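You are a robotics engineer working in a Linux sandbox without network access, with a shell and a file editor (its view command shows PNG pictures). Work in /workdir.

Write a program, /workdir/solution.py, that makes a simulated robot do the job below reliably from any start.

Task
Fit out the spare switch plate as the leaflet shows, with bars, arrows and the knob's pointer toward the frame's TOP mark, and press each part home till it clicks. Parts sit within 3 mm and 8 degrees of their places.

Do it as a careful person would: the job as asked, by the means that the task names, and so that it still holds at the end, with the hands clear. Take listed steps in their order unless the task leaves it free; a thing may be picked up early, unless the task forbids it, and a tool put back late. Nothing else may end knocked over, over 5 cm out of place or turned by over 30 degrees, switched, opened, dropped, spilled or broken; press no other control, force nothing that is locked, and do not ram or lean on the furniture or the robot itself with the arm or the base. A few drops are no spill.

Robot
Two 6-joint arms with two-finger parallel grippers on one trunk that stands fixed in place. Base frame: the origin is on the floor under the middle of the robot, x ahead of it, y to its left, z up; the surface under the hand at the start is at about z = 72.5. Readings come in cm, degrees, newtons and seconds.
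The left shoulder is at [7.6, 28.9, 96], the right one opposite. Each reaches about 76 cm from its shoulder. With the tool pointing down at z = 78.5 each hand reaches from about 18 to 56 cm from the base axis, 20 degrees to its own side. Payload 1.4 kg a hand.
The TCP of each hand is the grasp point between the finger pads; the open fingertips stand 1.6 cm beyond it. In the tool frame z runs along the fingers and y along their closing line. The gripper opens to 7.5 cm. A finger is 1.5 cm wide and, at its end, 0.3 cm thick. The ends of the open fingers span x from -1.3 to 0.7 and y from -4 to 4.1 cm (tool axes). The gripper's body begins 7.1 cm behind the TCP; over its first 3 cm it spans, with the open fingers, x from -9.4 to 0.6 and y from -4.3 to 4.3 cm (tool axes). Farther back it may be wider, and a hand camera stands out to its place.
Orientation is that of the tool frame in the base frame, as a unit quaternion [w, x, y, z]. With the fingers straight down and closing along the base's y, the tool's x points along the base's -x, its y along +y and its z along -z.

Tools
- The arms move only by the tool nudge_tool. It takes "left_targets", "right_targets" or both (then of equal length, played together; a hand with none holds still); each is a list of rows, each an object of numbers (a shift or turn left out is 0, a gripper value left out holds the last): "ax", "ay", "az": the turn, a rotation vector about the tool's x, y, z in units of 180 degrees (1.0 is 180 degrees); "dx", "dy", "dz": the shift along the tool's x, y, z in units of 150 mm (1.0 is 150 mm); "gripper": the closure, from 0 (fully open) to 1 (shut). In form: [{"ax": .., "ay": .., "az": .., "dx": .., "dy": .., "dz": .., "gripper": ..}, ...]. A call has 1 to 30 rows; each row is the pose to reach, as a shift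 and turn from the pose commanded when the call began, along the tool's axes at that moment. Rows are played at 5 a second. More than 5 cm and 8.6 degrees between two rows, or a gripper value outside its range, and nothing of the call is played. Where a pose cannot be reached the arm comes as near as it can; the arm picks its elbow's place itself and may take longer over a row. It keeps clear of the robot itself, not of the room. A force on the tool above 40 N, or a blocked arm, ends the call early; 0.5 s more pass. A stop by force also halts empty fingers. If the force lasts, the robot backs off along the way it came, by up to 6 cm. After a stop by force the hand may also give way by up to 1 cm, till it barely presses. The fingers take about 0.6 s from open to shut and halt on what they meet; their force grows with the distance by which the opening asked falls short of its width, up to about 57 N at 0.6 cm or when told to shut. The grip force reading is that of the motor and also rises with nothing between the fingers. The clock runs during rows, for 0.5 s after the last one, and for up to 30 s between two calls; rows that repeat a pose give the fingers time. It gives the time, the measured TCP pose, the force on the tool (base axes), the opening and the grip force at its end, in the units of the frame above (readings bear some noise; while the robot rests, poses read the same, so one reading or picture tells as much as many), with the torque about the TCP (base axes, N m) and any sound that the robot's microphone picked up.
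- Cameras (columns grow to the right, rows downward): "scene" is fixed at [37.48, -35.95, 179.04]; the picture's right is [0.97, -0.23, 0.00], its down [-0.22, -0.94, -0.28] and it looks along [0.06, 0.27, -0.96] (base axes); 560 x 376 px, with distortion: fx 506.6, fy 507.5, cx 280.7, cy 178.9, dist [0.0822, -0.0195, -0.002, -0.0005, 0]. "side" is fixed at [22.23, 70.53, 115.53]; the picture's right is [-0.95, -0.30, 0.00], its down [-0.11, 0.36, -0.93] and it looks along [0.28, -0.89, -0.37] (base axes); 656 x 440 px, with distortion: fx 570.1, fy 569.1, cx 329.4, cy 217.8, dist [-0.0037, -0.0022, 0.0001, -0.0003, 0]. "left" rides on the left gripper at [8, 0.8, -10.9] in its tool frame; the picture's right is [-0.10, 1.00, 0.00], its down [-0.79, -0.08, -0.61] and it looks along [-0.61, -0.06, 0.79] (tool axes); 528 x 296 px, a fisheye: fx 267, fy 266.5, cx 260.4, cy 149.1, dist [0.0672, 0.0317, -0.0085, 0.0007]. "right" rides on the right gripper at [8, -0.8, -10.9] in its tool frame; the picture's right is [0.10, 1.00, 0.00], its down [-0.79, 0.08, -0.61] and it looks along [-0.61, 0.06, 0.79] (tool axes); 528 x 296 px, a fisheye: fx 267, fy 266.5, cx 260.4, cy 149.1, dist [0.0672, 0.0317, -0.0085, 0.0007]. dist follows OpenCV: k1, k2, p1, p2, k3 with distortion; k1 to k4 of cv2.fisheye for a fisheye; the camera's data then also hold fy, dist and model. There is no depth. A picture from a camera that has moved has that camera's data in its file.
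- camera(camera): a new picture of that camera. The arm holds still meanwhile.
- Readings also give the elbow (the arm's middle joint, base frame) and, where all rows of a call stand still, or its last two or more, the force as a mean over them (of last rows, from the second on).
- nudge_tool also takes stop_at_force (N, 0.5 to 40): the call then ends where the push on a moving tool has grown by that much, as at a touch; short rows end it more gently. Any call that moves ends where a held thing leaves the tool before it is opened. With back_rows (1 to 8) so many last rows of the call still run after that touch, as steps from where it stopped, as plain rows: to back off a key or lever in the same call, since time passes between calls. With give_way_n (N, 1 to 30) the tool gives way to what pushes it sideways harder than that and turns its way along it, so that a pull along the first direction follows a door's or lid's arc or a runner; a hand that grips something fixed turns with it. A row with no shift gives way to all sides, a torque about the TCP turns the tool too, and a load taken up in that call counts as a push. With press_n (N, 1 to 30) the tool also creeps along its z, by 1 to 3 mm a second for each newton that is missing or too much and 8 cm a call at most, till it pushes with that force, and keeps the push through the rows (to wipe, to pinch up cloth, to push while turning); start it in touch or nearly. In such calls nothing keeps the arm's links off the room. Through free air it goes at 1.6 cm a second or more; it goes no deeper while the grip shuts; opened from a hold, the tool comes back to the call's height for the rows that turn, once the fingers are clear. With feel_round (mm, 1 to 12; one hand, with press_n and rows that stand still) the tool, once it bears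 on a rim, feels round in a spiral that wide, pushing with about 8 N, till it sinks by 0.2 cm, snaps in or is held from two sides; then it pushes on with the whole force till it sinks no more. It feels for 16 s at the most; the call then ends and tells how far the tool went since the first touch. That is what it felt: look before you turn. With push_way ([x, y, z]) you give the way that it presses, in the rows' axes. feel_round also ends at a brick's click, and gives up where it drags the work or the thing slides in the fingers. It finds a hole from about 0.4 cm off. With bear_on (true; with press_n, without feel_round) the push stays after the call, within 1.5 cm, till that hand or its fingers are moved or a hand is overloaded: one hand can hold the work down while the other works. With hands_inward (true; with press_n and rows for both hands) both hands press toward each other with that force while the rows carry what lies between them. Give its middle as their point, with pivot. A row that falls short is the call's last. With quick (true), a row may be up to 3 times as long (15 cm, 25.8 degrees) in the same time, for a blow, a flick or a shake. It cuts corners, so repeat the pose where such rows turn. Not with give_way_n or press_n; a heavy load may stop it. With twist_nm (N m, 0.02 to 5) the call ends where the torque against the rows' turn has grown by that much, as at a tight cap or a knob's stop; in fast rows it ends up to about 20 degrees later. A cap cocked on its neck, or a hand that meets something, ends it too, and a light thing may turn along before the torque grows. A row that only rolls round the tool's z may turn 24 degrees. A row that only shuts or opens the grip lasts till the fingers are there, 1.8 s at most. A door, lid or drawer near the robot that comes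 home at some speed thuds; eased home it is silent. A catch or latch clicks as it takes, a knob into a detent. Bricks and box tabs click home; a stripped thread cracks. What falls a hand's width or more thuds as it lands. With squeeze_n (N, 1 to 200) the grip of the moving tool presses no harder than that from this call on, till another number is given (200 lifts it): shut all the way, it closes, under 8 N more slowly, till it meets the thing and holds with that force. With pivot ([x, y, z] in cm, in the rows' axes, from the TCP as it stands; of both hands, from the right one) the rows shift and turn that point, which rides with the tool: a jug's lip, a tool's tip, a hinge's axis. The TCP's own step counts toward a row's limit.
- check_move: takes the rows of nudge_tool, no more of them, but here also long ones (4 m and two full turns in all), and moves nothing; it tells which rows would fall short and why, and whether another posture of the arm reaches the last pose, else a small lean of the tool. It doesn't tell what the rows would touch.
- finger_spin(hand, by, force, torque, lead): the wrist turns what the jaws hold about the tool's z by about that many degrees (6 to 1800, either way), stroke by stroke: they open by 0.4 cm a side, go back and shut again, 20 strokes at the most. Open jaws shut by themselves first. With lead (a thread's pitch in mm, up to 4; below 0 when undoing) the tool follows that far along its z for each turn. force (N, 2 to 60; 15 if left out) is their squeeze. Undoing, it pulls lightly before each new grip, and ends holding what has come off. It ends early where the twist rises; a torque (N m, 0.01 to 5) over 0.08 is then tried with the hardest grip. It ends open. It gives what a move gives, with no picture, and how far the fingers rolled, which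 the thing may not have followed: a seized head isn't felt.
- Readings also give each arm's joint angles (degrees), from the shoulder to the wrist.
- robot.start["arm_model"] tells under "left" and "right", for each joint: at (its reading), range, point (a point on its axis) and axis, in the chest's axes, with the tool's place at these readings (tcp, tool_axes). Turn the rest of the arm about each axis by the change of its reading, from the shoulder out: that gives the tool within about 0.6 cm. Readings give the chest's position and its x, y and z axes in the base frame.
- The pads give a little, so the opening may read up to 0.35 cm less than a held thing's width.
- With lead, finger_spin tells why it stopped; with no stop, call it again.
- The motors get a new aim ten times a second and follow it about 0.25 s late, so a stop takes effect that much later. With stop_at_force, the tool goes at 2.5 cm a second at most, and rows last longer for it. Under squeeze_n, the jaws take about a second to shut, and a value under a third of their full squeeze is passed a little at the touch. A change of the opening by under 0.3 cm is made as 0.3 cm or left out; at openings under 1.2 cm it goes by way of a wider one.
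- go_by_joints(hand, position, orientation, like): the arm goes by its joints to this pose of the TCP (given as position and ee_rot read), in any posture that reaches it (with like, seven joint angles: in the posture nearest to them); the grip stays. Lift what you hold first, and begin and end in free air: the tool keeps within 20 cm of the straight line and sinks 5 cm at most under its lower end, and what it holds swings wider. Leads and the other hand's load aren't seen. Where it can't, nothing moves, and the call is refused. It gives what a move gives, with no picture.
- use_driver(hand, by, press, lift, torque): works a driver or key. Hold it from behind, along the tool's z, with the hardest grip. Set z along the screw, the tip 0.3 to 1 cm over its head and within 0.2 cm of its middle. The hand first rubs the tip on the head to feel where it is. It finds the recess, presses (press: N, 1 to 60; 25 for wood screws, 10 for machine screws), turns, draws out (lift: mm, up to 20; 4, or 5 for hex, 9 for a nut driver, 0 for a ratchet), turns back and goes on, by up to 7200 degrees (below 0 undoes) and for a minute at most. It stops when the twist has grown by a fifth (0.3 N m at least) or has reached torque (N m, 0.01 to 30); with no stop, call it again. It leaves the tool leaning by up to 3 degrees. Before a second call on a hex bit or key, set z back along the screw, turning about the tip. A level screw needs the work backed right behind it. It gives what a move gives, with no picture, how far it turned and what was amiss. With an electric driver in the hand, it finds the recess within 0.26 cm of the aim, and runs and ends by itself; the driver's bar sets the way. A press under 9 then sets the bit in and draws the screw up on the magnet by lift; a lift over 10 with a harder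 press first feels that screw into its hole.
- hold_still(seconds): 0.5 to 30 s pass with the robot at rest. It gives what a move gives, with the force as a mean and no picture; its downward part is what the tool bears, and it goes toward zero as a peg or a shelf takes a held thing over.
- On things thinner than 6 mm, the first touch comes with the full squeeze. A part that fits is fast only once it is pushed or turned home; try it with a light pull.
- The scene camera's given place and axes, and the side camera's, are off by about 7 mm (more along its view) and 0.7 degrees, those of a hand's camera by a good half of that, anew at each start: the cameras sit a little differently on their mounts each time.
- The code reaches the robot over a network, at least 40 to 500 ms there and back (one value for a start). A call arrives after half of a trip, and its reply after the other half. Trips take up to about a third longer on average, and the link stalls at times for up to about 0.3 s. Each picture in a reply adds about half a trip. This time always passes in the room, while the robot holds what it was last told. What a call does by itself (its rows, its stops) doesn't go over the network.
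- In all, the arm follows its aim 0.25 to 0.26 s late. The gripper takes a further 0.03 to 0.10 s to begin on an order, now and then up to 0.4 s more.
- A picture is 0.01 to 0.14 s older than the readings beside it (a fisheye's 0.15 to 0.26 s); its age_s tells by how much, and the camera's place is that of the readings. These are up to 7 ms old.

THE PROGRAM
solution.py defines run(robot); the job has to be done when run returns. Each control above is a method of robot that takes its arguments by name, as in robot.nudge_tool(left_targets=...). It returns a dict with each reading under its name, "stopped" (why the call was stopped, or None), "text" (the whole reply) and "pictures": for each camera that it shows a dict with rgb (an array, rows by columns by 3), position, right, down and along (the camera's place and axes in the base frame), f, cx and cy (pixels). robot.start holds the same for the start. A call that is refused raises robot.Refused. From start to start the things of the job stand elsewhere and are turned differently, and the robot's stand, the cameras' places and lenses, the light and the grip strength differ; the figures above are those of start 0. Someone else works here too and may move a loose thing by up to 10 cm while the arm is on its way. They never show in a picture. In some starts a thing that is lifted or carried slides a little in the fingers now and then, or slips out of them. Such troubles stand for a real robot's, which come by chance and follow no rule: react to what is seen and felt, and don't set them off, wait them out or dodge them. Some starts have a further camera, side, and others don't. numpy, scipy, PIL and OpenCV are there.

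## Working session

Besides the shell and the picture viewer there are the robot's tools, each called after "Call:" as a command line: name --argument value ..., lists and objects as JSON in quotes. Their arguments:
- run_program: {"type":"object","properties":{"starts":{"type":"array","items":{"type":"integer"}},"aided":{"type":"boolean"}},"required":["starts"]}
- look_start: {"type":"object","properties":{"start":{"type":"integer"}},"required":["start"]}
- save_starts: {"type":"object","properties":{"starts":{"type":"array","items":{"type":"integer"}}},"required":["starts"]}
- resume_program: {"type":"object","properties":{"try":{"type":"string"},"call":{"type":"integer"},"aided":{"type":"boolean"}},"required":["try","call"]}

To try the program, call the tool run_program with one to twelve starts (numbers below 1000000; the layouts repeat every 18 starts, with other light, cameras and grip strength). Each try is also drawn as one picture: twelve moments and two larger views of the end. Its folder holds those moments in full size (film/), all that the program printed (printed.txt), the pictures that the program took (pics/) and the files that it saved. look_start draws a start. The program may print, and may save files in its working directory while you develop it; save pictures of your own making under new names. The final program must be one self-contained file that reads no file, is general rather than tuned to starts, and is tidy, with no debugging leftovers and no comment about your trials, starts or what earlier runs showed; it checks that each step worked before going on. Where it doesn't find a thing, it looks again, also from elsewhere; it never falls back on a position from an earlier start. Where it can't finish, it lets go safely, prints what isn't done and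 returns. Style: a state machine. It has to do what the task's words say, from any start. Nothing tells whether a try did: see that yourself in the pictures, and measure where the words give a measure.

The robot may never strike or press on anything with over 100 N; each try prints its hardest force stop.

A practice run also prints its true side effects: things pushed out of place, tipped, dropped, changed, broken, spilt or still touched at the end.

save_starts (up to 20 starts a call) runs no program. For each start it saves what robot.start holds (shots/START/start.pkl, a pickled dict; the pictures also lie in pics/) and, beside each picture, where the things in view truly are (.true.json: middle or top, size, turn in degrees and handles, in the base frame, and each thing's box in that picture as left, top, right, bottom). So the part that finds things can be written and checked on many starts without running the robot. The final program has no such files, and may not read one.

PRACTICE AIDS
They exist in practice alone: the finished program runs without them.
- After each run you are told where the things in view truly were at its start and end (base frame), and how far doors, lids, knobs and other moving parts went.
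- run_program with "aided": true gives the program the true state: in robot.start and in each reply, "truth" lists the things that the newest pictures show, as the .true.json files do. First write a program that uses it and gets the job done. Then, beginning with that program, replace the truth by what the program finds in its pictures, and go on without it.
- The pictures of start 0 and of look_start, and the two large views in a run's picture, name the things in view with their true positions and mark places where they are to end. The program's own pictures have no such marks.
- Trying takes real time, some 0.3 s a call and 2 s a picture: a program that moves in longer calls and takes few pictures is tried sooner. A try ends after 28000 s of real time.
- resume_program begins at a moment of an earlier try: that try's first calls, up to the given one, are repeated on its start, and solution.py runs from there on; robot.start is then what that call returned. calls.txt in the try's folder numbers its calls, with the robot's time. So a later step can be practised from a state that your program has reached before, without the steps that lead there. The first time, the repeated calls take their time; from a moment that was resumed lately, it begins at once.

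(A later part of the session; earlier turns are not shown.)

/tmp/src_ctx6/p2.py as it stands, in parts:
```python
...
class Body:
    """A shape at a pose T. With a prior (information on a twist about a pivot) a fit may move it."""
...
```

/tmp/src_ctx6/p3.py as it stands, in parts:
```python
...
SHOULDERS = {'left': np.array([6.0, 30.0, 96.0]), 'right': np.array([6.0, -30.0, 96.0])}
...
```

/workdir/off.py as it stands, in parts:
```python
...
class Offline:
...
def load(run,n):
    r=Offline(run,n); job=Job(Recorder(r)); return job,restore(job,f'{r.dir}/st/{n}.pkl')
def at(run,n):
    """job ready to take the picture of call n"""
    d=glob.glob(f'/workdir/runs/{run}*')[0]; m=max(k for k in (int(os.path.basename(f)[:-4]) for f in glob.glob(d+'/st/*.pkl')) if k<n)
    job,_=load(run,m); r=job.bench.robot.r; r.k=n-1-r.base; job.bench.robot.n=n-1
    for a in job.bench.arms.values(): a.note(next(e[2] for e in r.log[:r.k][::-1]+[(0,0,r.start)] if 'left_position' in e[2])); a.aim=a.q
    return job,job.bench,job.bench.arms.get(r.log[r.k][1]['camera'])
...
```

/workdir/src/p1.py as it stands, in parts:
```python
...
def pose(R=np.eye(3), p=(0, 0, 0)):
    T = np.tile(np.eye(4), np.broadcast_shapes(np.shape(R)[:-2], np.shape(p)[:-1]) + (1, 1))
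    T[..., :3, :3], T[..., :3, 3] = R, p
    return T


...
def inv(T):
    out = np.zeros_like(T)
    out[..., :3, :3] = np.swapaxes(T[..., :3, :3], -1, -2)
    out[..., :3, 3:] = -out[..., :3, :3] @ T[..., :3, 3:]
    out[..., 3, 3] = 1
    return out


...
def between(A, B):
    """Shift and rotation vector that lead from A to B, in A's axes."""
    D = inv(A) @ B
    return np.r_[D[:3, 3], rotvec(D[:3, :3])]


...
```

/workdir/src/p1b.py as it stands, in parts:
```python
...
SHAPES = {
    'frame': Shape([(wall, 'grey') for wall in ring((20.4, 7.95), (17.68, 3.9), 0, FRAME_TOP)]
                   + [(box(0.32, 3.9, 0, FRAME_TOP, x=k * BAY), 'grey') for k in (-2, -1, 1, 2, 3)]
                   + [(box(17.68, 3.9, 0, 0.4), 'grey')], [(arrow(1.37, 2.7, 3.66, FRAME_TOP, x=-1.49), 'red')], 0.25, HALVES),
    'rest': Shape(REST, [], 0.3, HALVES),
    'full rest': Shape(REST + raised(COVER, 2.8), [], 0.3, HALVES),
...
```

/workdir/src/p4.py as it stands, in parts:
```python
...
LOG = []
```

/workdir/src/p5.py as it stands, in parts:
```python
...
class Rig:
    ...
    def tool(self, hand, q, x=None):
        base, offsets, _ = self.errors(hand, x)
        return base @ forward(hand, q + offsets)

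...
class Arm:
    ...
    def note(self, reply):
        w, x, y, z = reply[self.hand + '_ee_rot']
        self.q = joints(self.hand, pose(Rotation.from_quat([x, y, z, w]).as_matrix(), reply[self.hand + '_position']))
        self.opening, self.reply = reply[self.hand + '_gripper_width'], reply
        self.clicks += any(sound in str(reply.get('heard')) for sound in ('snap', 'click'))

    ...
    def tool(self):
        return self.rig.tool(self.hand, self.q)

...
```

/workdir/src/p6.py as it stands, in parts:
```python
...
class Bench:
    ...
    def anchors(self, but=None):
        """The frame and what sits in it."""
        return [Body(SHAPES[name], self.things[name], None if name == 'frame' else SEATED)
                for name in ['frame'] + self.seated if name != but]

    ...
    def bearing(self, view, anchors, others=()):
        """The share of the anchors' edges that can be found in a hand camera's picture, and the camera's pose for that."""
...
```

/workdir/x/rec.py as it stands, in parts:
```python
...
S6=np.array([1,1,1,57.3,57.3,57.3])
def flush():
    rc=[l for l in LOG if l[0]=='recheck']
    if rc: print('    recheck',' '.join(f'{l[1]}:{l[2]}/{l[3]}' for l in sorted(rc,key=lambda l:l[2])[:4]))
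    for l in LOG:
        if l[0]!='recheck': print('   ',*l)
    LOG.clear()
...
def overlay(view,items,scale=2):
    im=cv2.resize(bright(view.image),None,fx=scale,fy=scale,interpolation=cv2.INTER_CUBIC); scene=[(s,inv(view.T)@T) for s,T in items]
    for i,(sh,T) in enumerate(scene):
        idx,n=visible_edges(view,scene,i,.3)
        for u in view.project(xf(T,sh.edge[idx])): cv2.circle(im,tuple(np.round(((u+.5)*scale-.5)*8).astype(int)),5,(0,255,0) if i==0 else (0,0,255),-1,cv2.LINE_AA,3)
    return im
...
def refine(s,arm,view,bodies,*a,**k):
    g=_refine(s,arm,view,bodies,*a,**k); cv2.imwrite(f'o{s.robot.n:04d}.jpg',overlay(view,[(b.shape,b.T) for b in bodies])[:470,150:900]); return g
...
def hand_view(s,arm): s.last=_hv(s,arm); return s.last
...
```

```bash
cd /workdir && cat src/p4.py && cat src/p3.py
```

```text
# ---------------------------------------------------------------- finding things in a picture

WORK_AREA = (22.0, 79.0, -58.0, 54.0)
ON_TABLE = sigmas(0.6, 0.6, 0.003, 0.02, 0.02, 8)
SUPPORTS = {'frame': FRAME_TOP, 'rest': 2.8, 'board': 1.68}
GROUNDS = [list(MATERIALS).index(material) for material in ('table', 'mat', 'wood')]
RANDOM = np.random.default_rng(0)
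Find = collections.namedtuple('Find', 'merit body camera')


def score(view, shape, poses, odds):
    """Sum of the odds over the pixels that the shape covers, for each of many poses."""
    C = (inv(view.T) @ poses).astype(np.float32)
    X = xf(C, shape.spots.astype(np.float32))
    facing = np.maximum(inv(C)[:, :3, 3] @ shape.spot_normals.T - (shape.spots * shape.spot_normals).sum(1), 0)
    u, v = np.moveaxis(np.clip(view.project(X) + 0.5, 0, view.size - 1).astype(int), -1, 0)
    return (odds[shape.spot_materials, v, u] * facing * np.einsum('knc,knc->kn', X, X) ** -1.5).sum(1)


def jog(poses, pivot, information, size, count):
    """So many copies of the poses, each moved by a random twist about a pivot."""
    twists = RANDOM.normal(size=(count, 6)) @ np.linalg.cholesky(np.linalg.inv(information)).T
    return pivot @ twist(size * twists) @ inv(pivot) @ poses[np.arange(count) % len(poses)]


def climb(rate, poses, pivot, information, kept=6):
    """The best rated of the poses, bettered by ever smaller random twists."""
    for size in (1, 0.7, 0.5, 0.3, 0.2, 0):
        rates = np.concatenate([rate(part) for part in np.array_split(poses, len(poses) // 500 + 1)])
        best = poses[np.argsort(-rates)[:kept]]
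        poses = np.concatenate([best, jog(best, pivot, information, size, 30 * kept)])
    return best[0]


def seek(view, bodies, others, pivot, information):
    """The motion, among those that the information leaves likely, after which the bodies' edges best meet the picture's."""
    scene, still = [(body.shape, inv(view.T) @ body.T) for body in bodies + others], np.eye(4)[None]
    edges = [visible_edges(view, scene, i, 1.0) for i in range(len(bodies))]
    points = np.vstack([xf(body.T, body.shape.edge[index]) for body, (index, _) in zip(bodies, edges)])
    if len(points) < 10:
        return still[0]
    some, normals = slice(None, None, len(points) // 200 + 1), np.vstack([normals for _, normals in edges])
    points, facing = points[some], (np.arctan2(*normals[some].T[::-1]) * 8 / np.pi).round().astype(int) % 8

    def rate(motions):
        u, v = np.moveaxis(np.clip(view.project(xf(inv(view.T) @ motions, points)) + 0.5, 0, view.size - 1).astype(int), -1, 0)
        return view.ridges[facing, v, u].mean(1)

    return climb(rate, np.concatenate([still, jog(still, pivot, information, 1.3, 4000)]), pivot, 16 * information, 24)


def judge(view, bodies, body):
    """How well the picture's colours bear a body out, and how well its marks stand out; both up to 1."""
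    shape, scene = body.shape, [(b.shape, inv(view.T) @ b.T) for b in bodies]
    corners = view.pixels(xf(body.T, shape.edge))
    step = max(1, int(np.sqrt(np.ptp(corners, axis=0).prod()) / 60))
    low, high = np.clip([corners.min(0) - 4 * step, corners.max(0) + 5 * step], 0, view.size).astype(int)
    if (high - low).min() < 4:
        return -1.0, 0.0
    v, u = np.mgrid[low[1]:high[1]:step, low[0]:high[0]:step]
    _, owner, solid, material, _ = first_hits(scene, view.rays(np.c_[u.ravel(), v.ravel()]))
    owner, solid, material = [hit.reshape(u.shape) for hit in (owner, solid, material)]
    shown, odds, tones = view.hidden[v, u] == 0, view.odds[:, v, u], view.tones[v, u]
    own = shown & (owner == bodies.index(body))
    if own.sum() < 20:
        return -1.0, 0.0

    def around(mask, width):
        return (cv2.dilate(mask.astype(np.uint8), np.ones((2 * width + 1,) * 2, np.uint8)) > 0) & ~mask

    plain, halo = own & (solid < shape.plain), shown & (owner < 0) & around(own, 3) & ~around(own, 1)
    areas = [(m, plain & (material == m)) for m in np.unique(material[plain])]
    cores = [odds[m][area & ~around(~area, 1)] for m, area in areas]
    agreement = sum(core.sum() / (len(core) + 1) ** 0.5 for core in cores) / (1 + sum(len(core) ** 0.5 for core in cores))
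    spill = sum(np.maximum(odds[m][halo & around(area, 3)], 0).sum() for m, area in areas) / (halo.sum() + 10)
    contrasts = []
    for k in range(shape.plain, len(shape.solids)):
        mark = own & (solid == k)
        host = plain & around(mark, 3)
        if mark.any() and host.any():
            contrast = (tones[mark].mean(0) - np.median(tones[host], axis=0)) @ MARK_TONES[shape.solids[k][1]]
            contrasts.append(np.clip(contrast, -0.5, 1) * mark.sum() / (mark.sum() + 1))
    return agreement - spill, np.mean(contrasts) if contrasts else 0.5


MARK_TONES = {'hole': (-0.5, -1.5, -1.5), 'grey': (0.6, 0.6, 0.6), 'white': (0.5, 0.5, 0.5),
              'red': (2, -2, 0), 'yellow': (1, 1, -2), 'blue': (-2, 0, 2)}


def merit(view, bodies, body):
    """One figure for a fitted body: about 1 for the right thing in the right pose."""
    agreement, marks = judge(view, bodies, body)
    return 0.4 * agreement + 0.6 * body.match ** 2 + 0.2 * marks - 0.1


def blobs(view, odds, name, area, count):
    """Places on the table where the thing's telling material gathers."""
    shape = SHAPES[name]
    solid = shape.solids[1 if name.endswith(('switch', 'rocker', 'socket', 'regulator')) else 0]
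    size = 0.3 * np.sqrt(np.ptp(solid[0], axis=0)[:2].prod()) if shape.radius < 5 else 2.5
    grid = np.moveaxis(np.mgrid[area[0] - 3:area[1] + 3:0.25, area[2] - 3:area[3] + 3:0.25], 0, -1)
    height = np.full(grid.shape[:2] + (1,), TABLE + min(shape.high[2], 2.5))
    pixels = view.pixels(np.concatenate([grid, height], -1)).astype(np.float32)
    flat, bare = [cv2.remap(np.maximum(odds[materials].max(0), 0), pixels, None, cv2.INTER_LINEAR)
                  for materials in ([list(MATERIALS).index(solid[1])], GROUNDS)]
    blob = cv2.GaussianBlur(flat, (0, 0), 4 * size) - 0.9 * cv2.GaussianBlur(flat, (0, 0), 9 * size)
    blob *= np.minimum(1, 0.05 + 4 * cv2.GaussianBlur(bare, (0, 0), 4 * size + 5))
    peak = (blob == cv2.dilate(blob, np.ones((9, 9)))) & (blob > 0.02)
    peak[:12], peak[-12:], peak[:, :12], peak[:, -12:] = False, False, False, False
    return grid[peak][np.argsort(-blob[peak])[:count]]


def ground(points, things):
    """Height of what a thing lies on at each of these points."""
    z = np.full(len(points), TABLE)
    for name, height in SUPPORTS.items():
        if name in things:
            local = xf(inv(things[name]), np.c_[points[:, :2], z])
            z[(np.abs(local[:, :2]) < SHAPES[name].high[:2]).all(1)] = TABLE + height
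    return z


def at_rest(shape, T):
    """The pose on the table into which a shape falls when it is let go."""
    rests = (shape.rests[:, None] @ shape.twins).reshape(-1, 4, 4)
    rest = rests[np.argmax(rests[:, 2, :3] @ T[2, :3])]
    centre = xf(T, shape.centre)
    T = about(centre, align(T[:3, :3] @ rest[2, :3], UP)) @ T
    return shift(z=TABLE + xf(rest, shape.centre)[2] - centre[2]) @ T


def backdrop(view, things, name):
    """The other things as bodies, and the colour odds without what these account for."""
    others = [Body(SHAPES[other], T, measured=False) for other, T in things.items() if other != name]
    odds = view.odds.copy()
    for other in others:
        covered = view.outline(other.shape, other.T, 1) > 0
        for m in set(other.shape.materials) - set(GROUNDS):
            odds[m][covered] = np.minimum(odds[m][covered], 0)
    return others, odds


def best_turn(view, body, others, trust=0.2):
    """Fits a body, and tries the turns that leave its outline alike, trusting the given one. Gives the best Find."""
    expected, slack = view.T, None if view.prior is None or body.held else view.prior / 4
    fit(view, others + [body], slack, (4, 2.5, 1.5))
    if len(body.shape.turns) > len(body.shape.twins):
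        turned = [body.moved(body.T, angle) for angle in body.shape.turns]
        body = max(turned, key=lambda option: sum(judge(view, others + [option], option)) + trust * (option is turned[0]))
        guess, view.T = view.T, expected
        fit(view, others + [body], slack, (2, 1.5), guess)
    find, view.T = Find(merit(view, others + [body], body), body, view.T), expected
    return find


def best_fit(view, body, others, odds, information):
    """The best Find of a body from where it is expected, and from where its edges and its colours lead."""
    tinted = climb(lambda poses: score(view, body.shape, poses, odds), jog(body.T[None], body.pivot, information, 1.5, 1000),
                   body.pivot, 4 * information)
    guesses = body.T, seek(view, [body], others, body.pivot, information) @ body.T, tinted
    return max((best_turn(view, body.moved(T), others) for T in guesses), key=lambda find: find.merit)


def identify(view, name, place, things, others, odds, any_side):
    """The Find of a thing, if it were what lies at this place."""
    shape, found = SHAPES[name], []
    step = 0.7 if shape.radius < 5 else 1.5
    points = place + step * np.array([p for p in itertools.product(range(-2, 3), repeat=2) if np.hypot(*p) < 2.3])
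    points = np.c_[points, ground(points, things)]
    for k, rest in enumerate(shape.rests if any_side and shape.radius < 5 else shape.rests[:1]):
        poses = pose(p=points)[:, None] @ turn('z', np.arange(0, 360, 20 if shape.radius < 5 else 8)) @ rest
        T = climb(lambda options: score(view, shape, options, odds), poses.reshape(-1, 4, 4), shift(*place, TABLE),
                  sigmas(step / 2, step / 2, 1e-4, 1e-3, 1e-3, 30 / shape.radius))
        find = best_turn(view, Body(shape, T, ON_TABLE), others, 0)
        found.append(find._replace(merit=find.merit - 0.03 * (k > 0)))
    return max(found, key=lambda find: find.merit)


def locate(view, names, things, area=WORK_AREA, any_side=False):
    """Searches a picture for those of the named things that are not known yet, the large ones first."""
    for group in SEARCH_ORDER:
        wanted = [name for name in group if name.replace('full ', '') in set(names) - set(things)]
        if not wanted:
            continue
        others, odds = backdrop(view, things, None)
        places, options = [], {}
        for name in wanted:
            for place in blobs(view, odds, name, area, len(wanted) + 2):
                near = [k for k, other in enumerate(places) if np.linalg.norm(other - place) < 2.2] + [len(places)]
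                places.append(place)
                options.setdefault((name, near[0]), identify(view, name, place, things, others, odds, any_side))
        gains = np.array([[max(options.get((name, k), (0,))[0] - FOUND, 0) for k in range(len(places))] for name in wanted])
        for i, k in zip(*linear_sum_assignment(-gains)):
            if gains[i, k] > 0:
                things[wanted[i].replace('full ', '')] = options[wanted[i], k].body.T
                LOG.append((wanted[i], gains[i, k] + FOUND))
                if wanted[i] == 'full rest':
                    things['cover'] = things['rest'] @ shift(z=SUPPORTS['rest'])


SEARCH_ORDER = [('full rest',), ('frame',), ('rest',), ('cover',), ('full board',), ('board',), ('guard',),
                ('blue switch', 'blue rocker'), ('yellow switch', 'yellow rocker'), ('red switch', 'red rocker'),
                ('socket', 'regulator', 'blank', 'knob')]
THINGS = ['frame', 'rest', 'board', *LEAFLET]
FOUND, STILL_THERE, OUTLINED = 0.5, 0.33, 0.45
LOG = []


# ---------------------------------------------------------------- the robot's build

SHOULDERS = {'left': np.array([6.0, 30.0, 96.0]), 'right': np.array([6.0, -30.0, 96.0])}
LIMITS = np.array([[-120, 120], [-88, 118], [24, 175], [-88, 88], [-88, 88], [-118, 118]])
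STIFFNESS = np.array([8000, 8000, 8000, 1000, 1000, 1000])  # N cm per radian
WRIST = np.array([4.4, 0.0, 16.63])
UPPER_ARM, FOREARM = 26.4, np.hypot(24.5, 6.0)


def links(hand, q):
    """Poses of the upper arm, forearm, wrist, hand and tool at the joint angles q (degrees)."""
    a = np.moveaxis(np.asarray(q, float), -1, 0)
    upper = pose(p=SHOULDERS[hand]) @ turn('z', a[0]) @ shift(2.0) @ turn('y', a[1])
    fore = upper @ shift(z=UPPER_ARM) @ turn('y', a[2] - 90)
    wrist = fore @ shift(24.5, 0.0, 6.0) @ turn('y', a[3])
    palm = wrist @ shift(7.4) @ turn('z', a[4]) @ turn('x', a[5]) @ turn('y', 90)
    return upper, fore, wrist, palm, palm @ pose(p=WRIST)


def forward(hand, q):
    return links(hand, q)[-1]


def joints(hand, T):
    """Joint angles for tool poses. Out of reach, the elbow lies beyond its limit."""
    R = T[..., :3, :3]
    x, y, z = np.moveaxis(T[..., :3, 3] - R @ WRIST - SHOULDERS[hand], -1, 0)
    swing = np.degrees(np.arctan2(y, x))
    M = turn('z', -swing)[..., :3, :3] @ R
    pitch = np.arctan2(-M[..., 2, 2], M[..., 0, 2])
    yaw = np.degrees(np.arcsin(np.clip(M[..., 1, 2], -1, 1)))
    N = (turn('z', -yaw) @ turn('y', -np.degrees(pitch)))[..., :3, :3] @ M
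    roll = np.degrees(np.arctan2(N[..., 2, 1], N[..., 1, 1]))
    u, v = np.hypot(x, y) - 2.0 - 7.4 * np.cos(pitch), z + 7.4 * np.sin(pitch)
    d = np.clip(np.hypot(u, v), 2, UPPER_ARM + FOREARM - 1e-6)
    lift = 90 - np.degrees(np.arctan2(v, u) + np.arccos((UPPER_ARM ** 2 + d * d - FOREARM ** 2) / (2 * UPPER_ARM * d)))
    elbow = 180 + np.degrees(np.arctan2(6, 24.5) - np.arccos((UPPER_ARM ** 2 + FOREARM ** 2 - d * d) / (2 * UPPER_ARM * FOREARM)))
    return np.stack([swing, lift, elbow, np.degrees(pitch) - lift - elbow + 90, yaw, roll], -1)


def within_limits(q):
    """The nearest postures that the joints allow. An elbow that is too straight is bent about the line to the wrist."""
    q = q + np.maximum(LIMITS[2, 0] + 1 - q[..., 2:3], 0) * [0, -0.49, 1, -0.51, 0, 0]
    return np.clip(q, LIMITS[:, 0] + 1, LIMITS[:, 1] - 1)


def pushing(hand, q, point, force):
    """The posture to aim at, for an arm that stays in the posture q to press at a point of its tool with a force."""
    levers = (xf(forward(hand, q + 0.01 * np.eye(6)), point) - xf(forward(hand, q), point)) / np.radians(0.01)
    return q + np.degrees(levers @ force / STIFFNESS)


def leeway(q):
    """Degrees left to the nearest joint limit."""
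    return np.minimum(q - LIMITS[:, 0], LIMITS[:, 1] - q).min(-1)


def slab(*levels):
    """Convex solid through rectangles (z, x from, x to, y from, y to)."""
    return np.array([[x, y, z] for z, x0, x1, y0, y1 in levels for x in (x0, x1) for y in (y0, y1)]), 'black'


TIP = 1.62
FINGER = Shape([slab((TIP, -0.55, 0.65, 0, 0.3), (-1.1, -2.95, 0.65, 0, 0.8)),
                slab((-1.1, -2.95, 0.65, 0, 0.8), (-3.5, -5.1, 0.65, 0, 1.8)),
                slab((-3.5, -5.1, 0.65, 0, 1.8), (-4.8, -9.4, 0.65, 0, 2.4), (-5.6, -9.4, 0.65, 0, 2.4))], spacing=0.3)
HAND = Shape([slab((-5.6, -9.4, 0.6, -4.3, 4.3), (-10.1, -9.4, 0.6, -4.3, 4.3)),
              slab((-10.1, -7.6, -1.2, -3.2, 3.2), (-21, -7.6, -1.2, -3.2, 3.2)),
              slab((-11.4, -1.2, 8, -1.5, 1.5), (-12.8, -1.2, 8, -1.5, 1.5)),
              slab((-10.3, 7.2, 10.8, -2.6, 2.6), (-14.0, 7.2, 10.8, -2.6, 2.6))], spacing=1.0)
LINKS = [Shape([slab((-5, -5, 5, -5, 5), (31, -5, 5, -5, 5))], spacing=5),
         Shape([slab((-4, -4, 29, -4.5, 4.5), (10, -4, 29, -4.5, 4.5))], spacing=5),
         Shape([slab((-4, -4, 12, -4.5, 4.5), (9, -4, 12, -4.5, 4.5))], spacing=5)]
MOUNTS = {hand: pose(Rotation.from_matrix(np.array([[-0.098 * s, 0.995, 0], [-0.787, -0.077 * s, -0.612],
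                                                    [-0.609, -0.06 * s, 0.791]]).T).as_matrix(), (8.0, 0.78 * s, -10.9))
          for hand, s in (('left', 1), ('right', -1))}


def fingers(T, opening):
    return [(FINGER, T @ np.diag([1.0, s, 1, 1]) @ shift(y=opening / 2)) for s in (1, -1)]


def gripper(T, opening):
    return fingers(T, opening) + [(HAND, T)]


class FingerOutline:
    """The lines of the two fingers that a hand camera sees against the table."""
    solids, centre, radius = [], np.zeros(3), 0
    CORNERS = np.array([[-5.04, 0.185, -3.5], [-0.54, -0.04, 1.39], [0.81, 0.04, 1.42], [0.61, 0.19, 1.78],
                        [0.52, 0.78, -1.13], [0.46, 2.36, -4.77], [0.58, 2.37, -5.21], [0.78, 2.2, -5.38]])
    STRETCHES = [(0.3, 0.97, 24), (0.15, 0.85, 6), (0.5, 0.5, 1), (0.1, 0.9, 14), (0.06, 0.94, 20), (0.25, 0.75, 4), (0.1, 0.6, 5)]

    def __init__(self, opening):
        corners = self.CORNERS + (0, opening / 2, 0)
        rows = np.array([[(a + (b - a) * t) * (1, s, 1), unit(b - a) * (1, s, 1)] for s in (1, -1)
                         for a, b, stretch in zip(corners, corners[1:], self.STRETCHES) for t in np.linspace(*stretch)])
        self.edge, self.along = rows[:, 0], rows[:, 1]
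        self.normals = np.tile([UP, -UP], (len(rows), 1, 1))
```

```bash
cd /workdir && cat > t17.py <<'E'
from off import *
ims=[]
for n in (113,123,125):
    job,b,arm=at('028_start19',n)
    view=b.hand_view(arm); anchors=b.anchors('regulator')
    print(n,arm.q,np.sqrt(np.diag(np.linalg.inv(view.prior)))*S6)
    ims.append(overlay(view,[(a.shape,a.T) for a in anchors]+[(SHAPES['regulator'],b.things['regulator'])])[:470])
    e=view.T
    m,T=b.bearing(view,anchors,[Body(SHAPES['regulator'],b.things['regulator'],measured=False)]); print(m,between(e,T)*S6); flush()
cv2.imwrite('/workdir/v/o.jpg',np.vstack(ims))
print(b.rig.x)
E
python3 t17.py
```

```text
113 [ -21.47   69.9    33.89   74.81  -14.57 -107.07] [0.11 0.1  0.17 0.3  0.37 0.28]
0.9314720812182741 [-0.22  0.26 -0.86  0.61 -1.41 -0.55]
    bearing [0.3, 0.93] 389
123 [ -21.41   70.31   34.29   75.1   -14.7  -106.95] [0.07 0.07 0.1  0.2  0.24 0.17]
0.40165631469979296 [ 0.1  -0.09  0.38 -0.13  0.8   0.27]
    bearing [0.27, 0.4, 0.4, 0.4] 478
125 [ -20.41   63.79   46.68   67.09  -18.17 -106.77] [0.09 0.09 0.16 0.28 0.36 0.26]
0.31390977443609025 [ 0.16 -0.07  0.67 -0.9   0.65  0.5 ]
    bearing [0.22, 0.31, 0.31, 0.31] 527
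[-0.15  1.84 -0.03 -0.24  0.23 -1.05 -3.75 -0.21 -4.76 -1.05 -0.1  -0.06 -0.22  0.24 -0.04 -0.    0.    0.    0.   -0.26 -0.31 -0.22 -0.11  0.01 -1.15  0.52 -0.13  2.67 -1.91  0.64  1.08  0.21 -0.06
  0.01 -0.38  0.22  0.   -0.   -0.   -0.    0.02 -0.01 -0.13 -0.02 -0.  ]
```

View /workdir/v/o.jpg

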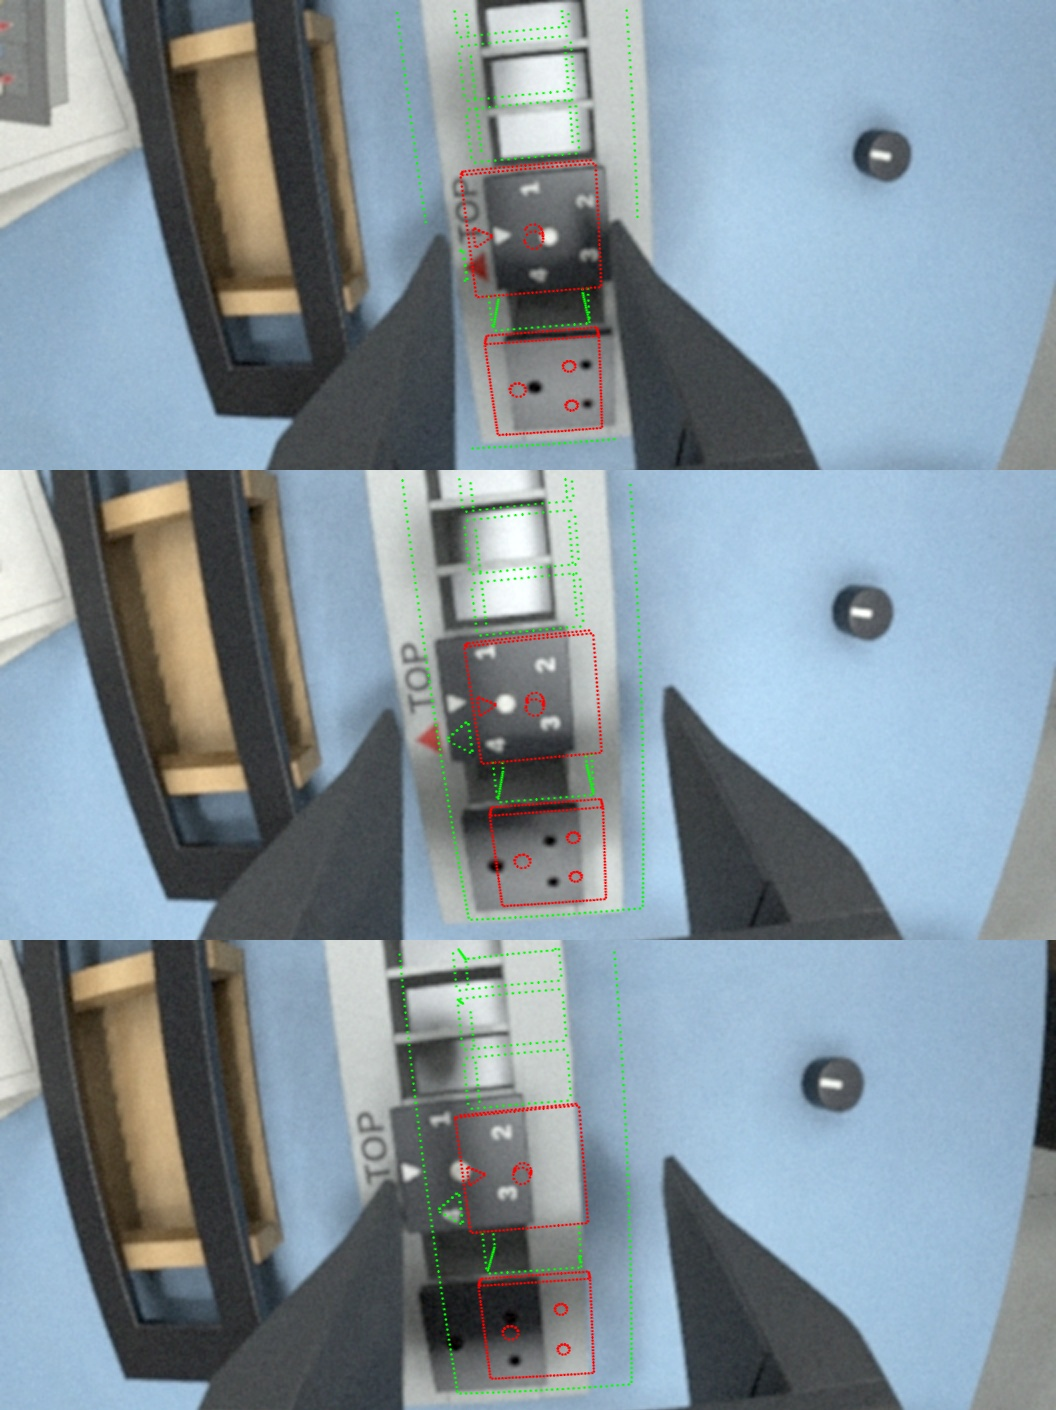

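```bash
cd /workdir && cat > t18.py <<'E'
from off import *
run=sys.argv[1]
r=Offline(run,1)
last=None; ref={}
for i,e in enumerate(r.log):
    if e[0]!='camera': last=e[2]; continue
    h=e[1]['camera']
    if h=='scene' or last is None: continue
    d=json.load(open(r.files[i][:-4]+'.json'))
    axes=np.array([d['right'],d['down'],d['along']]).T; T=pose(Rotation.from_matrix(axes).as_matrix(),d['position'])
    w,x,y,z=last[h+'_ee_rot']; tool=pose(Rotation.from_quat([x,y,z,w]).as_matrix(),last[h+'_position'])
    M=inv(tool)@T; ref.setdefault(h,M)
    dd=between(ref[h],M)*S6
    if i<135: print(i+1,h,dd,d.get('age_s'),np.array(last[h+'_joint angles']))
E
python3 t18.py 028_start19; grep -h "bearing \[0\.[0-5]" runs/028_start18/printed.txt runs/028_start22/printed.txt | head -40
```

```text
2 left [-0.  0.  0.  0.  0.  0.] 0.212 [44.6 18.1  0.  82.1 80.2 89.7 44.4]
4 left [-0.  0.  0.  0.  0.  0.] 0.206 [44.6 18.1  0.  82.1 80.2 89.7 44.4]
6 left [-0.  0.  0.  0.  0.  0.] 0.223 [44.6 18.1  0.  82.1 80.2 89.7 44.4]
8 right [-0.  0.  0.  0.  0.  0.] 0.261 [-45.7   3.6   0.   98.4  77.9  90.7 -45.7]
10 right [-0.    0.    0.    0.   -0.01 -0.  ] 0.255 [-45.7   3.6   0.   98.4  77.9  90.7 -45.7]
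12 right [-0.    0.    0.    0.   -0.01 -0.  ] 0.239 [-45.7   3.6   0.   98.4  77.9  90.7 -45.7]
17 left [-0.09 -0.09 -0.09  0.06  0.01  0.01] 0.232 [ 24.3  64.3   0.   42.3  67.2  82.3 -50.2]
19 left [ 0.02 -0.04 -0.04 -0.07 -0.04  0.02] 0.205 [30.2 60.8  0.  50.2 64.1 92.7 10.4]
21 left [ 0.04  0.02  0.08 -0.03 -0.06  0.06] 0.234 [ 36.1  66.7   0.   35.2  74.1 108.1  60.3]
23 left [-0.02 -0.08 -0.06 -0.02  0.03  0.02] 0.218 [ 27.5  62.4   0.   46.6  65.8  87.1 -21.9]
26 right [ 0.03 -0.02 -0.02 -0.02  0.15 -0.01] 0.254 [ 26.7  64.5   0.   43.2  58.3  75.5 -46.1]
28 right [-0.06 -0.   -0.01  0.07  0.16  0.05] 0.254 [36.  62.9  0.  43.7 61.8 91.  19. ]
30 right [-0.04 -0.01 -0.02  0.06  0.11  0.09] 0.236 [ 43.7  67.4   0.   36.5  66.1 107.2  70.5]
32 right [-0.01  0.01 -0.04  0.01  0.12  0.06] 0.254 [ 33.8  62.1   0.   45.   60.5  85.9 -13.2]
37 right [-0.03 -0.01  0.   -0.02  0.08  0.08] 0.242 [ 14.8  33.9   0.  102.   40.7  88.1  -1.4]
40 right [ 0.    0.02 -0.01 -0.08  0.15  0.02] 0.238 [ 22.5  30.1   0.  108.   39.4  88.1 -69.9]
45 right [ 0.01  0.05  0.01 -0.01  0.02  0.02] 0.232 [ 22.1  30.1   0.  107.8  39.6  87.9 -69.9]
47 right [ 0.04 -0.01  0.02 -0.05  0.14  0.01] 0.239 [ 35.8  37.1   0.  101.7  37.8  88.6   4.3]
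54 right [-0.03  0.02 -0.03 -0.02  0.09 -0.02] 0.236 [ 35.8  33.    0.  104.3  39.7  88.2   3.9]
59 left [-0.2  -0.05  0.01  0.04 -0.01 -0.01] 0.215 [ 57.5  59.4   0.   55.9  69.1  90.2 -96.6]
64 left [-0.2  -0.07  0.01 -0.01  0.02  0.01] 0.222 [ 57.7  60.5   0.   53.6  70.8  90.2 -96.2]
67 left [-0.11  0.11  0.07  0.02 -0.02  0.01] 0.228 [ 18.   58.    0.   52.5  68.6  87.3 102.9]
68 left [-0.11  0.11  0.07  0.02 -0.02  0.01] 0.219 [ 18.   58.    0.   52.5  68.6  87.3 102.9]
70 left [-0.11  0.06  0.04  0.    0.02 -0.  ] 0.212 [ 18.   59.1   0.   54.6  65.7  87.8 103.4]
73 left [-0.11  0.12  0.09  0.03 -0.05 -0.08] 0.229 [ 18.7  67.9   0.   44.8  71.   89.7 103.5]
78 left [-0.07  0.09  0.09 -0.04  0.    0.04] 0.211 [ 16.9  63.9   0.   44.4  74.   82.9 102. ]
88 left [-0.09  0.05  0.06 -0.12  0.07  0.04] 0.206 [ 16.8  63.7   0.   43.6  74.2  82.8 101.9]
91 left [-0.09  0.1   0.1  -0.1  -0.02  0.03] 0.222 [ 8.2 37.7  0.  98.2 49.1 90.1 93.7]
94 left [-0.1   0.09  0.04 -0.01  0.03  0.05] 0.231 [-0.7 42.4  0.  92.4 52.  75.  77.3]
99 left [-0.05  0.05  0.04 -0.02 -0.02  0.11] 0.224 [-0.6 41.9  0.  94.1 51.1 75.1 77.3]
101 left [-0.06  0.08  0.02  0.02 -0.03 -0.04] 0.219 [ 20.9  58.5   0.   55.4  59.5  75.2 107. ]
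102 left [-0.06  0.08  0.02  0.02 -0.03 -0.04] 0.214 [ 20.9  58.5   0.   55.4  59.5  75.2 107. ]
105 left [-0.12  0.08  0.06 -0.02  0.07  0.02] 0.22 [ 21.1  60.    0.   57.8  54.9  75.3 107.6]
108 left [-0.1   0.07  0.07 -0.03  0.02  0.06] 0.221 [ 21.6  66.6   0.   50.3  59.5  77.3 107. ]
113 left [-0.08  0.1   0.01  0.04  0.   -0.04] 0.207 [ 21.5  69.7   0.   34.2  74.6  75.4 107.1]
123 left [-0.1   0.07  0.03 -0.04  0.02 -0.02] 0.233 [ 21.4  70.4   0.   34.1  75.2  75.3 107. ]
125 left [-0.1   0.13  0.03  0.02  0.   -0.02] 0.229 [ 20.4  63.8   0.   46.8  67.   71.8 106.8]
133 right [-0.04  0.02 -0.01  0.    0.06  0.05] 0.254 [-33.8  11.3   0.  120.8  44.6  88.1   9.2]
135 right [-0.05  0.    0.03  0.06  0.13 -0.01] 0.256 [-21.1  44.5   0.   69.8  62.3  87.9   7.3]
    bearing [0.2, 0.93] 621
    bearing [0.56, 0.63, 0.63, 0.62] 980
    bearing [0.2, 0.93] 620
    bearing [0.34, 0.89] 765
    bearing [0.59, 0.63, 0.6, 0.6] 892
    bearing [0.53, 0.57, 0.59, 0.56] 1002
```

```bash
cd /workdir && cat > t19.py <<'E'
from off import *
run=sys.argv[1]; ns=[int(a) for a in sys.argv[2:]]
job0,_=load(run,32); rig0=job0.bench.rig
for h in SHOULDERS: rig0.x[rig0.FIRST[h]+rig0.LOCAL]=0
print(rig0.x[:3],rig0.x[3:18],rig0.x[24:39])
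for n in ns:
    try: job,b,arm=at(run,n)
    except Exception as e:
        job,b,arm=at(run,35); r=b.robot.r; r.k=n-1
        arm=b.arms[r.log[r.k][1]['camera']]; arm.note(r.log[n-2][2])
    if 'frame' not in b.things: b.things['frame']=job0.bench.things['frame']
    b.rig.x=rig0.x.copy(); b.rig.P=rig0.P.copy()
    L=b.rig.FIRST[arm.hand]+b.rig.LOCAL
    b.rig.P[L,L]+=np.array([.5,.5,.5,1.2,1.2,1.2])**2
    b.rig.postures[arm.hand]=arm.q
    view=b.hand_view(arm); e=view.T; anchors=b.anchors()
    others=[Body(SHAPES[b.held.name],arm.tool@b.held.T,held=True,measured=False)] if b.held else ([Body(SHAPES[job.name],b.things[job.name],measured=False)] if job.name in b.things else [])
    m,T=b.bearing(view,anchors,others); LOG.clear()
    b.refine(arm,view,anchors+others,T)
    print(n,arm.hand,f'{m:.2f}',arm.q,'pitch %.1f'%(arm.q[1:4].sum()-90),'dq',(b.rig.x-rig0.x)[L]+(b.rig.x-rig0.x)[L-15],'tool',(b.rig.tool(arm.hand,arm.q)-rig0.tool(arm.hand,arm.q))[:3,3])
E
python3 t19.py 028_start19 17 19 21 23 26 28 30 32 68 70 73 78 88 102 105 108 113 123 125
```

```text
[-0.21  1.74  0.03] [-0.02  0.37 -1.47 -3.34 -0.19 -4.54 -1.12 -0.18 -0.21 -0.21  0.26 -0.03 -0.    0.    0.  ] [-1.19  0.64  0.    2.59 -1.96  0.68  1.12  0.28  0.08  0.01 -0.38  0.22  0.   -0.   -0.  ]
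17 left 0.89 [-24.29  64.28  42.37  67.1   -7.68  50.2 ] pitch 83.8 dq [ 0.04 -0.03 -0.02  0.01 -0.02 -0.01] tool [-0.02 -0.01  0.03]
19 left 0.84 [-30.19  60.94  50.02  64.19   2.77 -10.47] pitch 85.2 dq [ 0.14  0.17 -0.44  0.15 -0.13  0.21] tool [0.13 0.04 0.04]
21 left 0.86 [-36.11  66.75  34.97  74.22  18.16 -60.38] pitch 85.9 dq [ 0.    0.1   0.05  0.16  0.13 -0.14] tool [-0.06  0.09 -0.11]
23 left 0.87 [-27.5   62.36  46.66  65.78  -2.85  21.86] pitch 84.8 dq [-0.07 -0.1   0.12 -0.26  0.03  0.06] tool [ 0.03 -0.1   0.03]
26 right 0.94 [ 26.67  64.55  43.15  58.33  14.48 -46.03] pitch 76.0 dq [-0.06 -0.1   0.07 -0.14 -0.06 -0.22] tool [0.02 0.01 0.07]
28 right 0.87 [36.03 62.79 43.87 61.71 -1.02 19.04] pitch 78.4 dq [-0.14  0.2  -0.47  0.28  0.2  -0.05] tool [ 0.08 -0.03  0.04]
30 right 0.94 [ 43.69  67.35  36.54  66.14 -17.24  70.51] pitch 80.0 dq [-0.03  0.1   0.07 -0.04 -0.12  0.24] tool [ 0.03 -0.1  -0.12]
32 right 0.91 [ 33.78  61.99  45.1   60.39   4.04 -13.13] pitch 77.5 dq [ 0.11 -0.04  0.07 -0.01 -0.04 -0.09] tool [-0.06  0.06  0.  ]
68 left 0.84 [ -18.06   58.04   52.5    68.57   -2.61 -102.97] pitch 89.1 dq [-0.15  0.09 -0.24 -0.03 -0.52 -0.02] tool [ 0.07 -0.19  0.11]
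70 left 0.86 [ -17.99   59.06   54.68   65.65   -2.18 -103.38] pitch 89.4 dq [-0.17  0.05 -0.26 -0.   -0.51 -0.18] tool [ 0.07 -0.23  0.12]
73 left 0.87 [ -18.74   68.02   44.43   71.2    -0.21 -103.55] pitch 93.7 dq [-0.01 -0.3  -0.1   0.07 -0.17 -0.15] tool [ 0.06 -0.13  0.33]
78 left 0.87 [ -16.92   63.9    44.45   73.99   -7.14 -102.06] pitch 92.3 dq [-0.34 -0.03  0.08  0.41  0.13 -0.23] tool [-0.26 -0.18 -0.05]
88 left 0.91 [ -16.8    63.6    43.84   73.97   -7.3  -101.84] pitch 91.4 dq [-0.29 -0.15 -0.    0.03  0.26 -0.07] tool [-0.1  -0.25  0.09]
102 left 0.88 [ -20.9    58.58   55.15   59.64  -14.77 -106.93] pitch 83.4 dq [-0.14 -0.03 -0.2   0.14  0.15 -0.19] tool [ 0.04 -0.04  0.1 ]
105 left 0.82 [ -21.11   59.99   57.82   54.77  -14.66 -107.57] pitch 82.6 dq [-0.06  0.1  -0.29  0.24 -0.35 -0.14] tool [ 0.01 -0.06  0.06]
108 left 0.72 [ -21.59   66.61   50.31   59.58  -12.63 -107.08] pitch 86.5 dq [-0.05 -0.14 -0.13  0.18 -0.15  0.01] tool [ 0.02 -0.05  0.18]
113 left 0.93 [ -21.47   69.9    33.89   74.81  -14.57 -107.07] pitch 88.6 dq [-0.11 -0.76 -0.34 -0.67 -0.13 -0.04] tool [ 0.46 -0.33  0.95]
123 left 0.92 [ -21.41   70.31   34.29   75.1   -14.7  -106.95] pitch 89.7 dq [ 0.06  0.08 -0.17  0.75 -0.12  0.19] tool [-0.34  0.02 -0.01]
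125 left 0.84 [ -20.41   63.79   46.68   67.09  -18.17 -106.77] pitch 87.6 dq [ 0.28  0.87  0.89  1.76 -0.25  0.63] tool [-1.3   0.39 -1.28]
```

```bash
cd /workdir && cat > t20.py <<'E'
from off import *
r=Offline(sys.argv[1],1)
for n in range(int(sys.argv[2]),int(sys.argv[3])+1):
    k,kw,rep=r.log[n-1]
    if k=='camera':
        d=json.load(open(r.files[n-1][:-4]+'.json')); print(n,'camera',kw,rep.get('t'),d.get('age_s'),d['position'],rep['text'][:200]); continue
    h='left' if 'left_targets' in kw else 'right'; rows=kw[h+'_targets']
    print(n,h,len(rows),'t',rep['t'],rep[h+'_position'],rep[h+'_joint angles'],rep[h+'_contact_force'],rep[h+'_ft_torque'],rep['stopped'])
    if len(sys.argv)>4:
        for w in rows: print('      ',np.array([w[a] for a in('dx','dy','dz')])*15,np.array([w[a] for a in('ax','ay','az')])*180,w.get('gripper'))
E
python3 t20.py 028_start19 106 126;  python3 t20.py 028_start19 112 112 1; python3 t20.py 028_start19 124 124 1; python3 t20.py 028_start19 77 77 1
```

```text
106 left 6 t 193.7 [53.14, 2.89, 79.66] [21.1, 60.0, 0.0, 61.2, 49.8, 75.4, 107.4] [0.9, -0.6, 0.8] [0.04, 0.02, 0.02] None
107 left 11 t 196.4 [52.87, 3.13, 78.15] [21.6, 66.6, 0.0, 50.3, 59.5, 77.3, 107.0] [-11.1, 3.9, 1.3] [-0.06, -0.08, 0.05] None
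108 camera {'camera': 'left'} None 0.221 [51.71, -2.0, 90.68] taken
109 left 1 t 198.0 [52.88, 3.03, 78.27] [21.7, 66.8, 0.0, 49.7, 60.0, 77.3, 107.1] [2.0, -0.6, -1.0] [-0.08, 0.03, 0.04] None
110 left 4 t 199.5 [52.89, 3.05, 78.26] [21.6, 66.8, 0.0, 49.7, 60.1, 77.3, 107.1] [0.4, -0.7, -0.2] [0.02, 0.0, 0.05] None
111 left 4 t 200.9 [52.89, 3.05, 82.67] [21.7, 64.1, 0.0, 44.9, 67.6, 77.3, 107.0] [11.4, -3.7, -0.6] [-0.01, 0.03, -0.03] None
112 left 3 t 202.4 [53.1, 2.61, 82.66] [21.5, 69.7, 0.0, 34.2, 74.6, 75.4, 107.1] [8.7, -4.0, -0.2] [0.02, 0.09, 0.01] None
113 camera {'camera': 'left'} None 0.207 [52.51, -2.29, 95.39] taken
114 left 4 t 204.8 [53.13, 2.59, 82.49] [21.4, 69.8, 0.0, 34.6, 74.1, 75.4, 107.1] [8.5, -3.6, 0.3] [0.02, 0.05, 0.03] None
115 left 7 t 206.8 [52.78, 2.56, 78.72] [21.6, 70.7, 0.0, 41.4, 66.9, 75.1, 107.1] [-13.0, 5.7, 2.4] [0.02, -0.11, 0.06] None
116 left 2 t 207.8 [52.73, 2.65, 78.68] [21.6, 70.4, 0.0, 42.0, 66.6, 75.4, 107.1] [-3.8, 1.3, 3.4] [-0.01, -0.03, 0.02] None
117 left 3 t 208.9 [52.59, 2.73, 78.63] [21.6, 70.0, 0.0, 42.7, 66.4, 75.8, 107.1] [2.1, -2.1, 10.4] [0.08, -0.12, 0.03] None
118 left 3 t 210.1 [52.48, 2.78, 78.51] [21.7, 70.0, 0.0, 42.9, 66.5, 76.1, 106.9] [-7.3, 2.7, 15.5] [-0.13, -0.25, -0.03] None
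119 left 2 t 211.1 [52.38, 2.93, 78.4] [21.7, 69.6, 0.0, 43.8, 66.0, 76.3, 106.8] [-0.6, -0.6, 17.6] [-0.07, -0.23, 0.04] None
120 left 5 t 212.9 [52.56, 2.61, 78.74] [21.7, 70.4, 0.0, 41.8, 67.0, 75.4, 106.7] [3.4, -1.7, -1.6] [-0.07, 0.02, -0.03] None
121 left 3 t 214.1 [53.0, 2.58, 82.63] [21.5, 69.7, 0.0, 34.4, 74.6, 75.3, 107.1] [10.1, -3.2, -0.4] [0.08, -0.01, -0.05] None
122 left 4 t 215.9 [52.76, 2.76, 82.11] [21.4, 70.4, 0.0, 34.1, 75.2, 75.3, 107.0] [0.4, -0.7, -0.1] [-0.02, 0.01, 0.0] None
123 camera {'camera': 'left'} None 0.233 [52.41, -2.22, 94.79] taken
124 left 3 t 218.3 [52.41, 2.93, 82.9] [20.4, 63.8, 0.0, 46.8, 67.0, 71.8, 106.8] [-14.3, 4.8, 0.2] [0.01, -0.09, 0.03] None
125 camera {'camera': 'left'} None 0.229 [51.95, -1.1, 95.92] taken
126 camera {'camera': 'scene'} None 0.044 [24.45, -13.78, 178.08] taken
112 left 3 t 202.4 [53.1, 2.61, 82.66] [21.5, 69.7, 0.0, 34.2, 74.6, 75.4, 107.1] [8.7, -4.0, -0.2] [0.02, 0.09, 0.01] None
       [ 0.32 -0.21  0.31] [-2.54  1.29 -0.73] 0.4
       [ 0.32 -0.21  0.31] [-2.54  1.29 -0.73] 0.4
       [ 0.32 -0.21  0.31] [-2.54  1.29 -0.73] 0.4
124 left 3 t 218.3 [52.41, 2.93, 82.9] [20.4, 63.8, 0.0, 46.8, 67.0, 71.8, 106.8] [-14.3, 4.8, 0.2] [0.01, -0.09, 0.03] None
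       [-0.1   0.37 -0.19] [ 0.63  4.16 -0.52] 0.0
       [-0.1   0.37 -0.19] [ 0.63  4.16 -0.52] 0.0
       [-0.1   0.37 -0.19] [ 0.63  4.16 -0.52] 0.0
77 left 3 t 147.7 [52.77, 9.15, 82.21] [16.9, 63.9, 0.0, 44.4, 74.0, 82.9, 102.0] [-7.3, 2.8, -0.8] [0.01, -0.04, 0.03] None
       [ 0.31 -0.08  0.16] [-0.25  7.21 -0.06] 0.4
       [ 0.31 -0.08  0.16] [-0.25  7.21 -0.06] 0.4
       [ 0.31 -0.08  0.16] [-0.25  7.21 -0.06] 0.4
```

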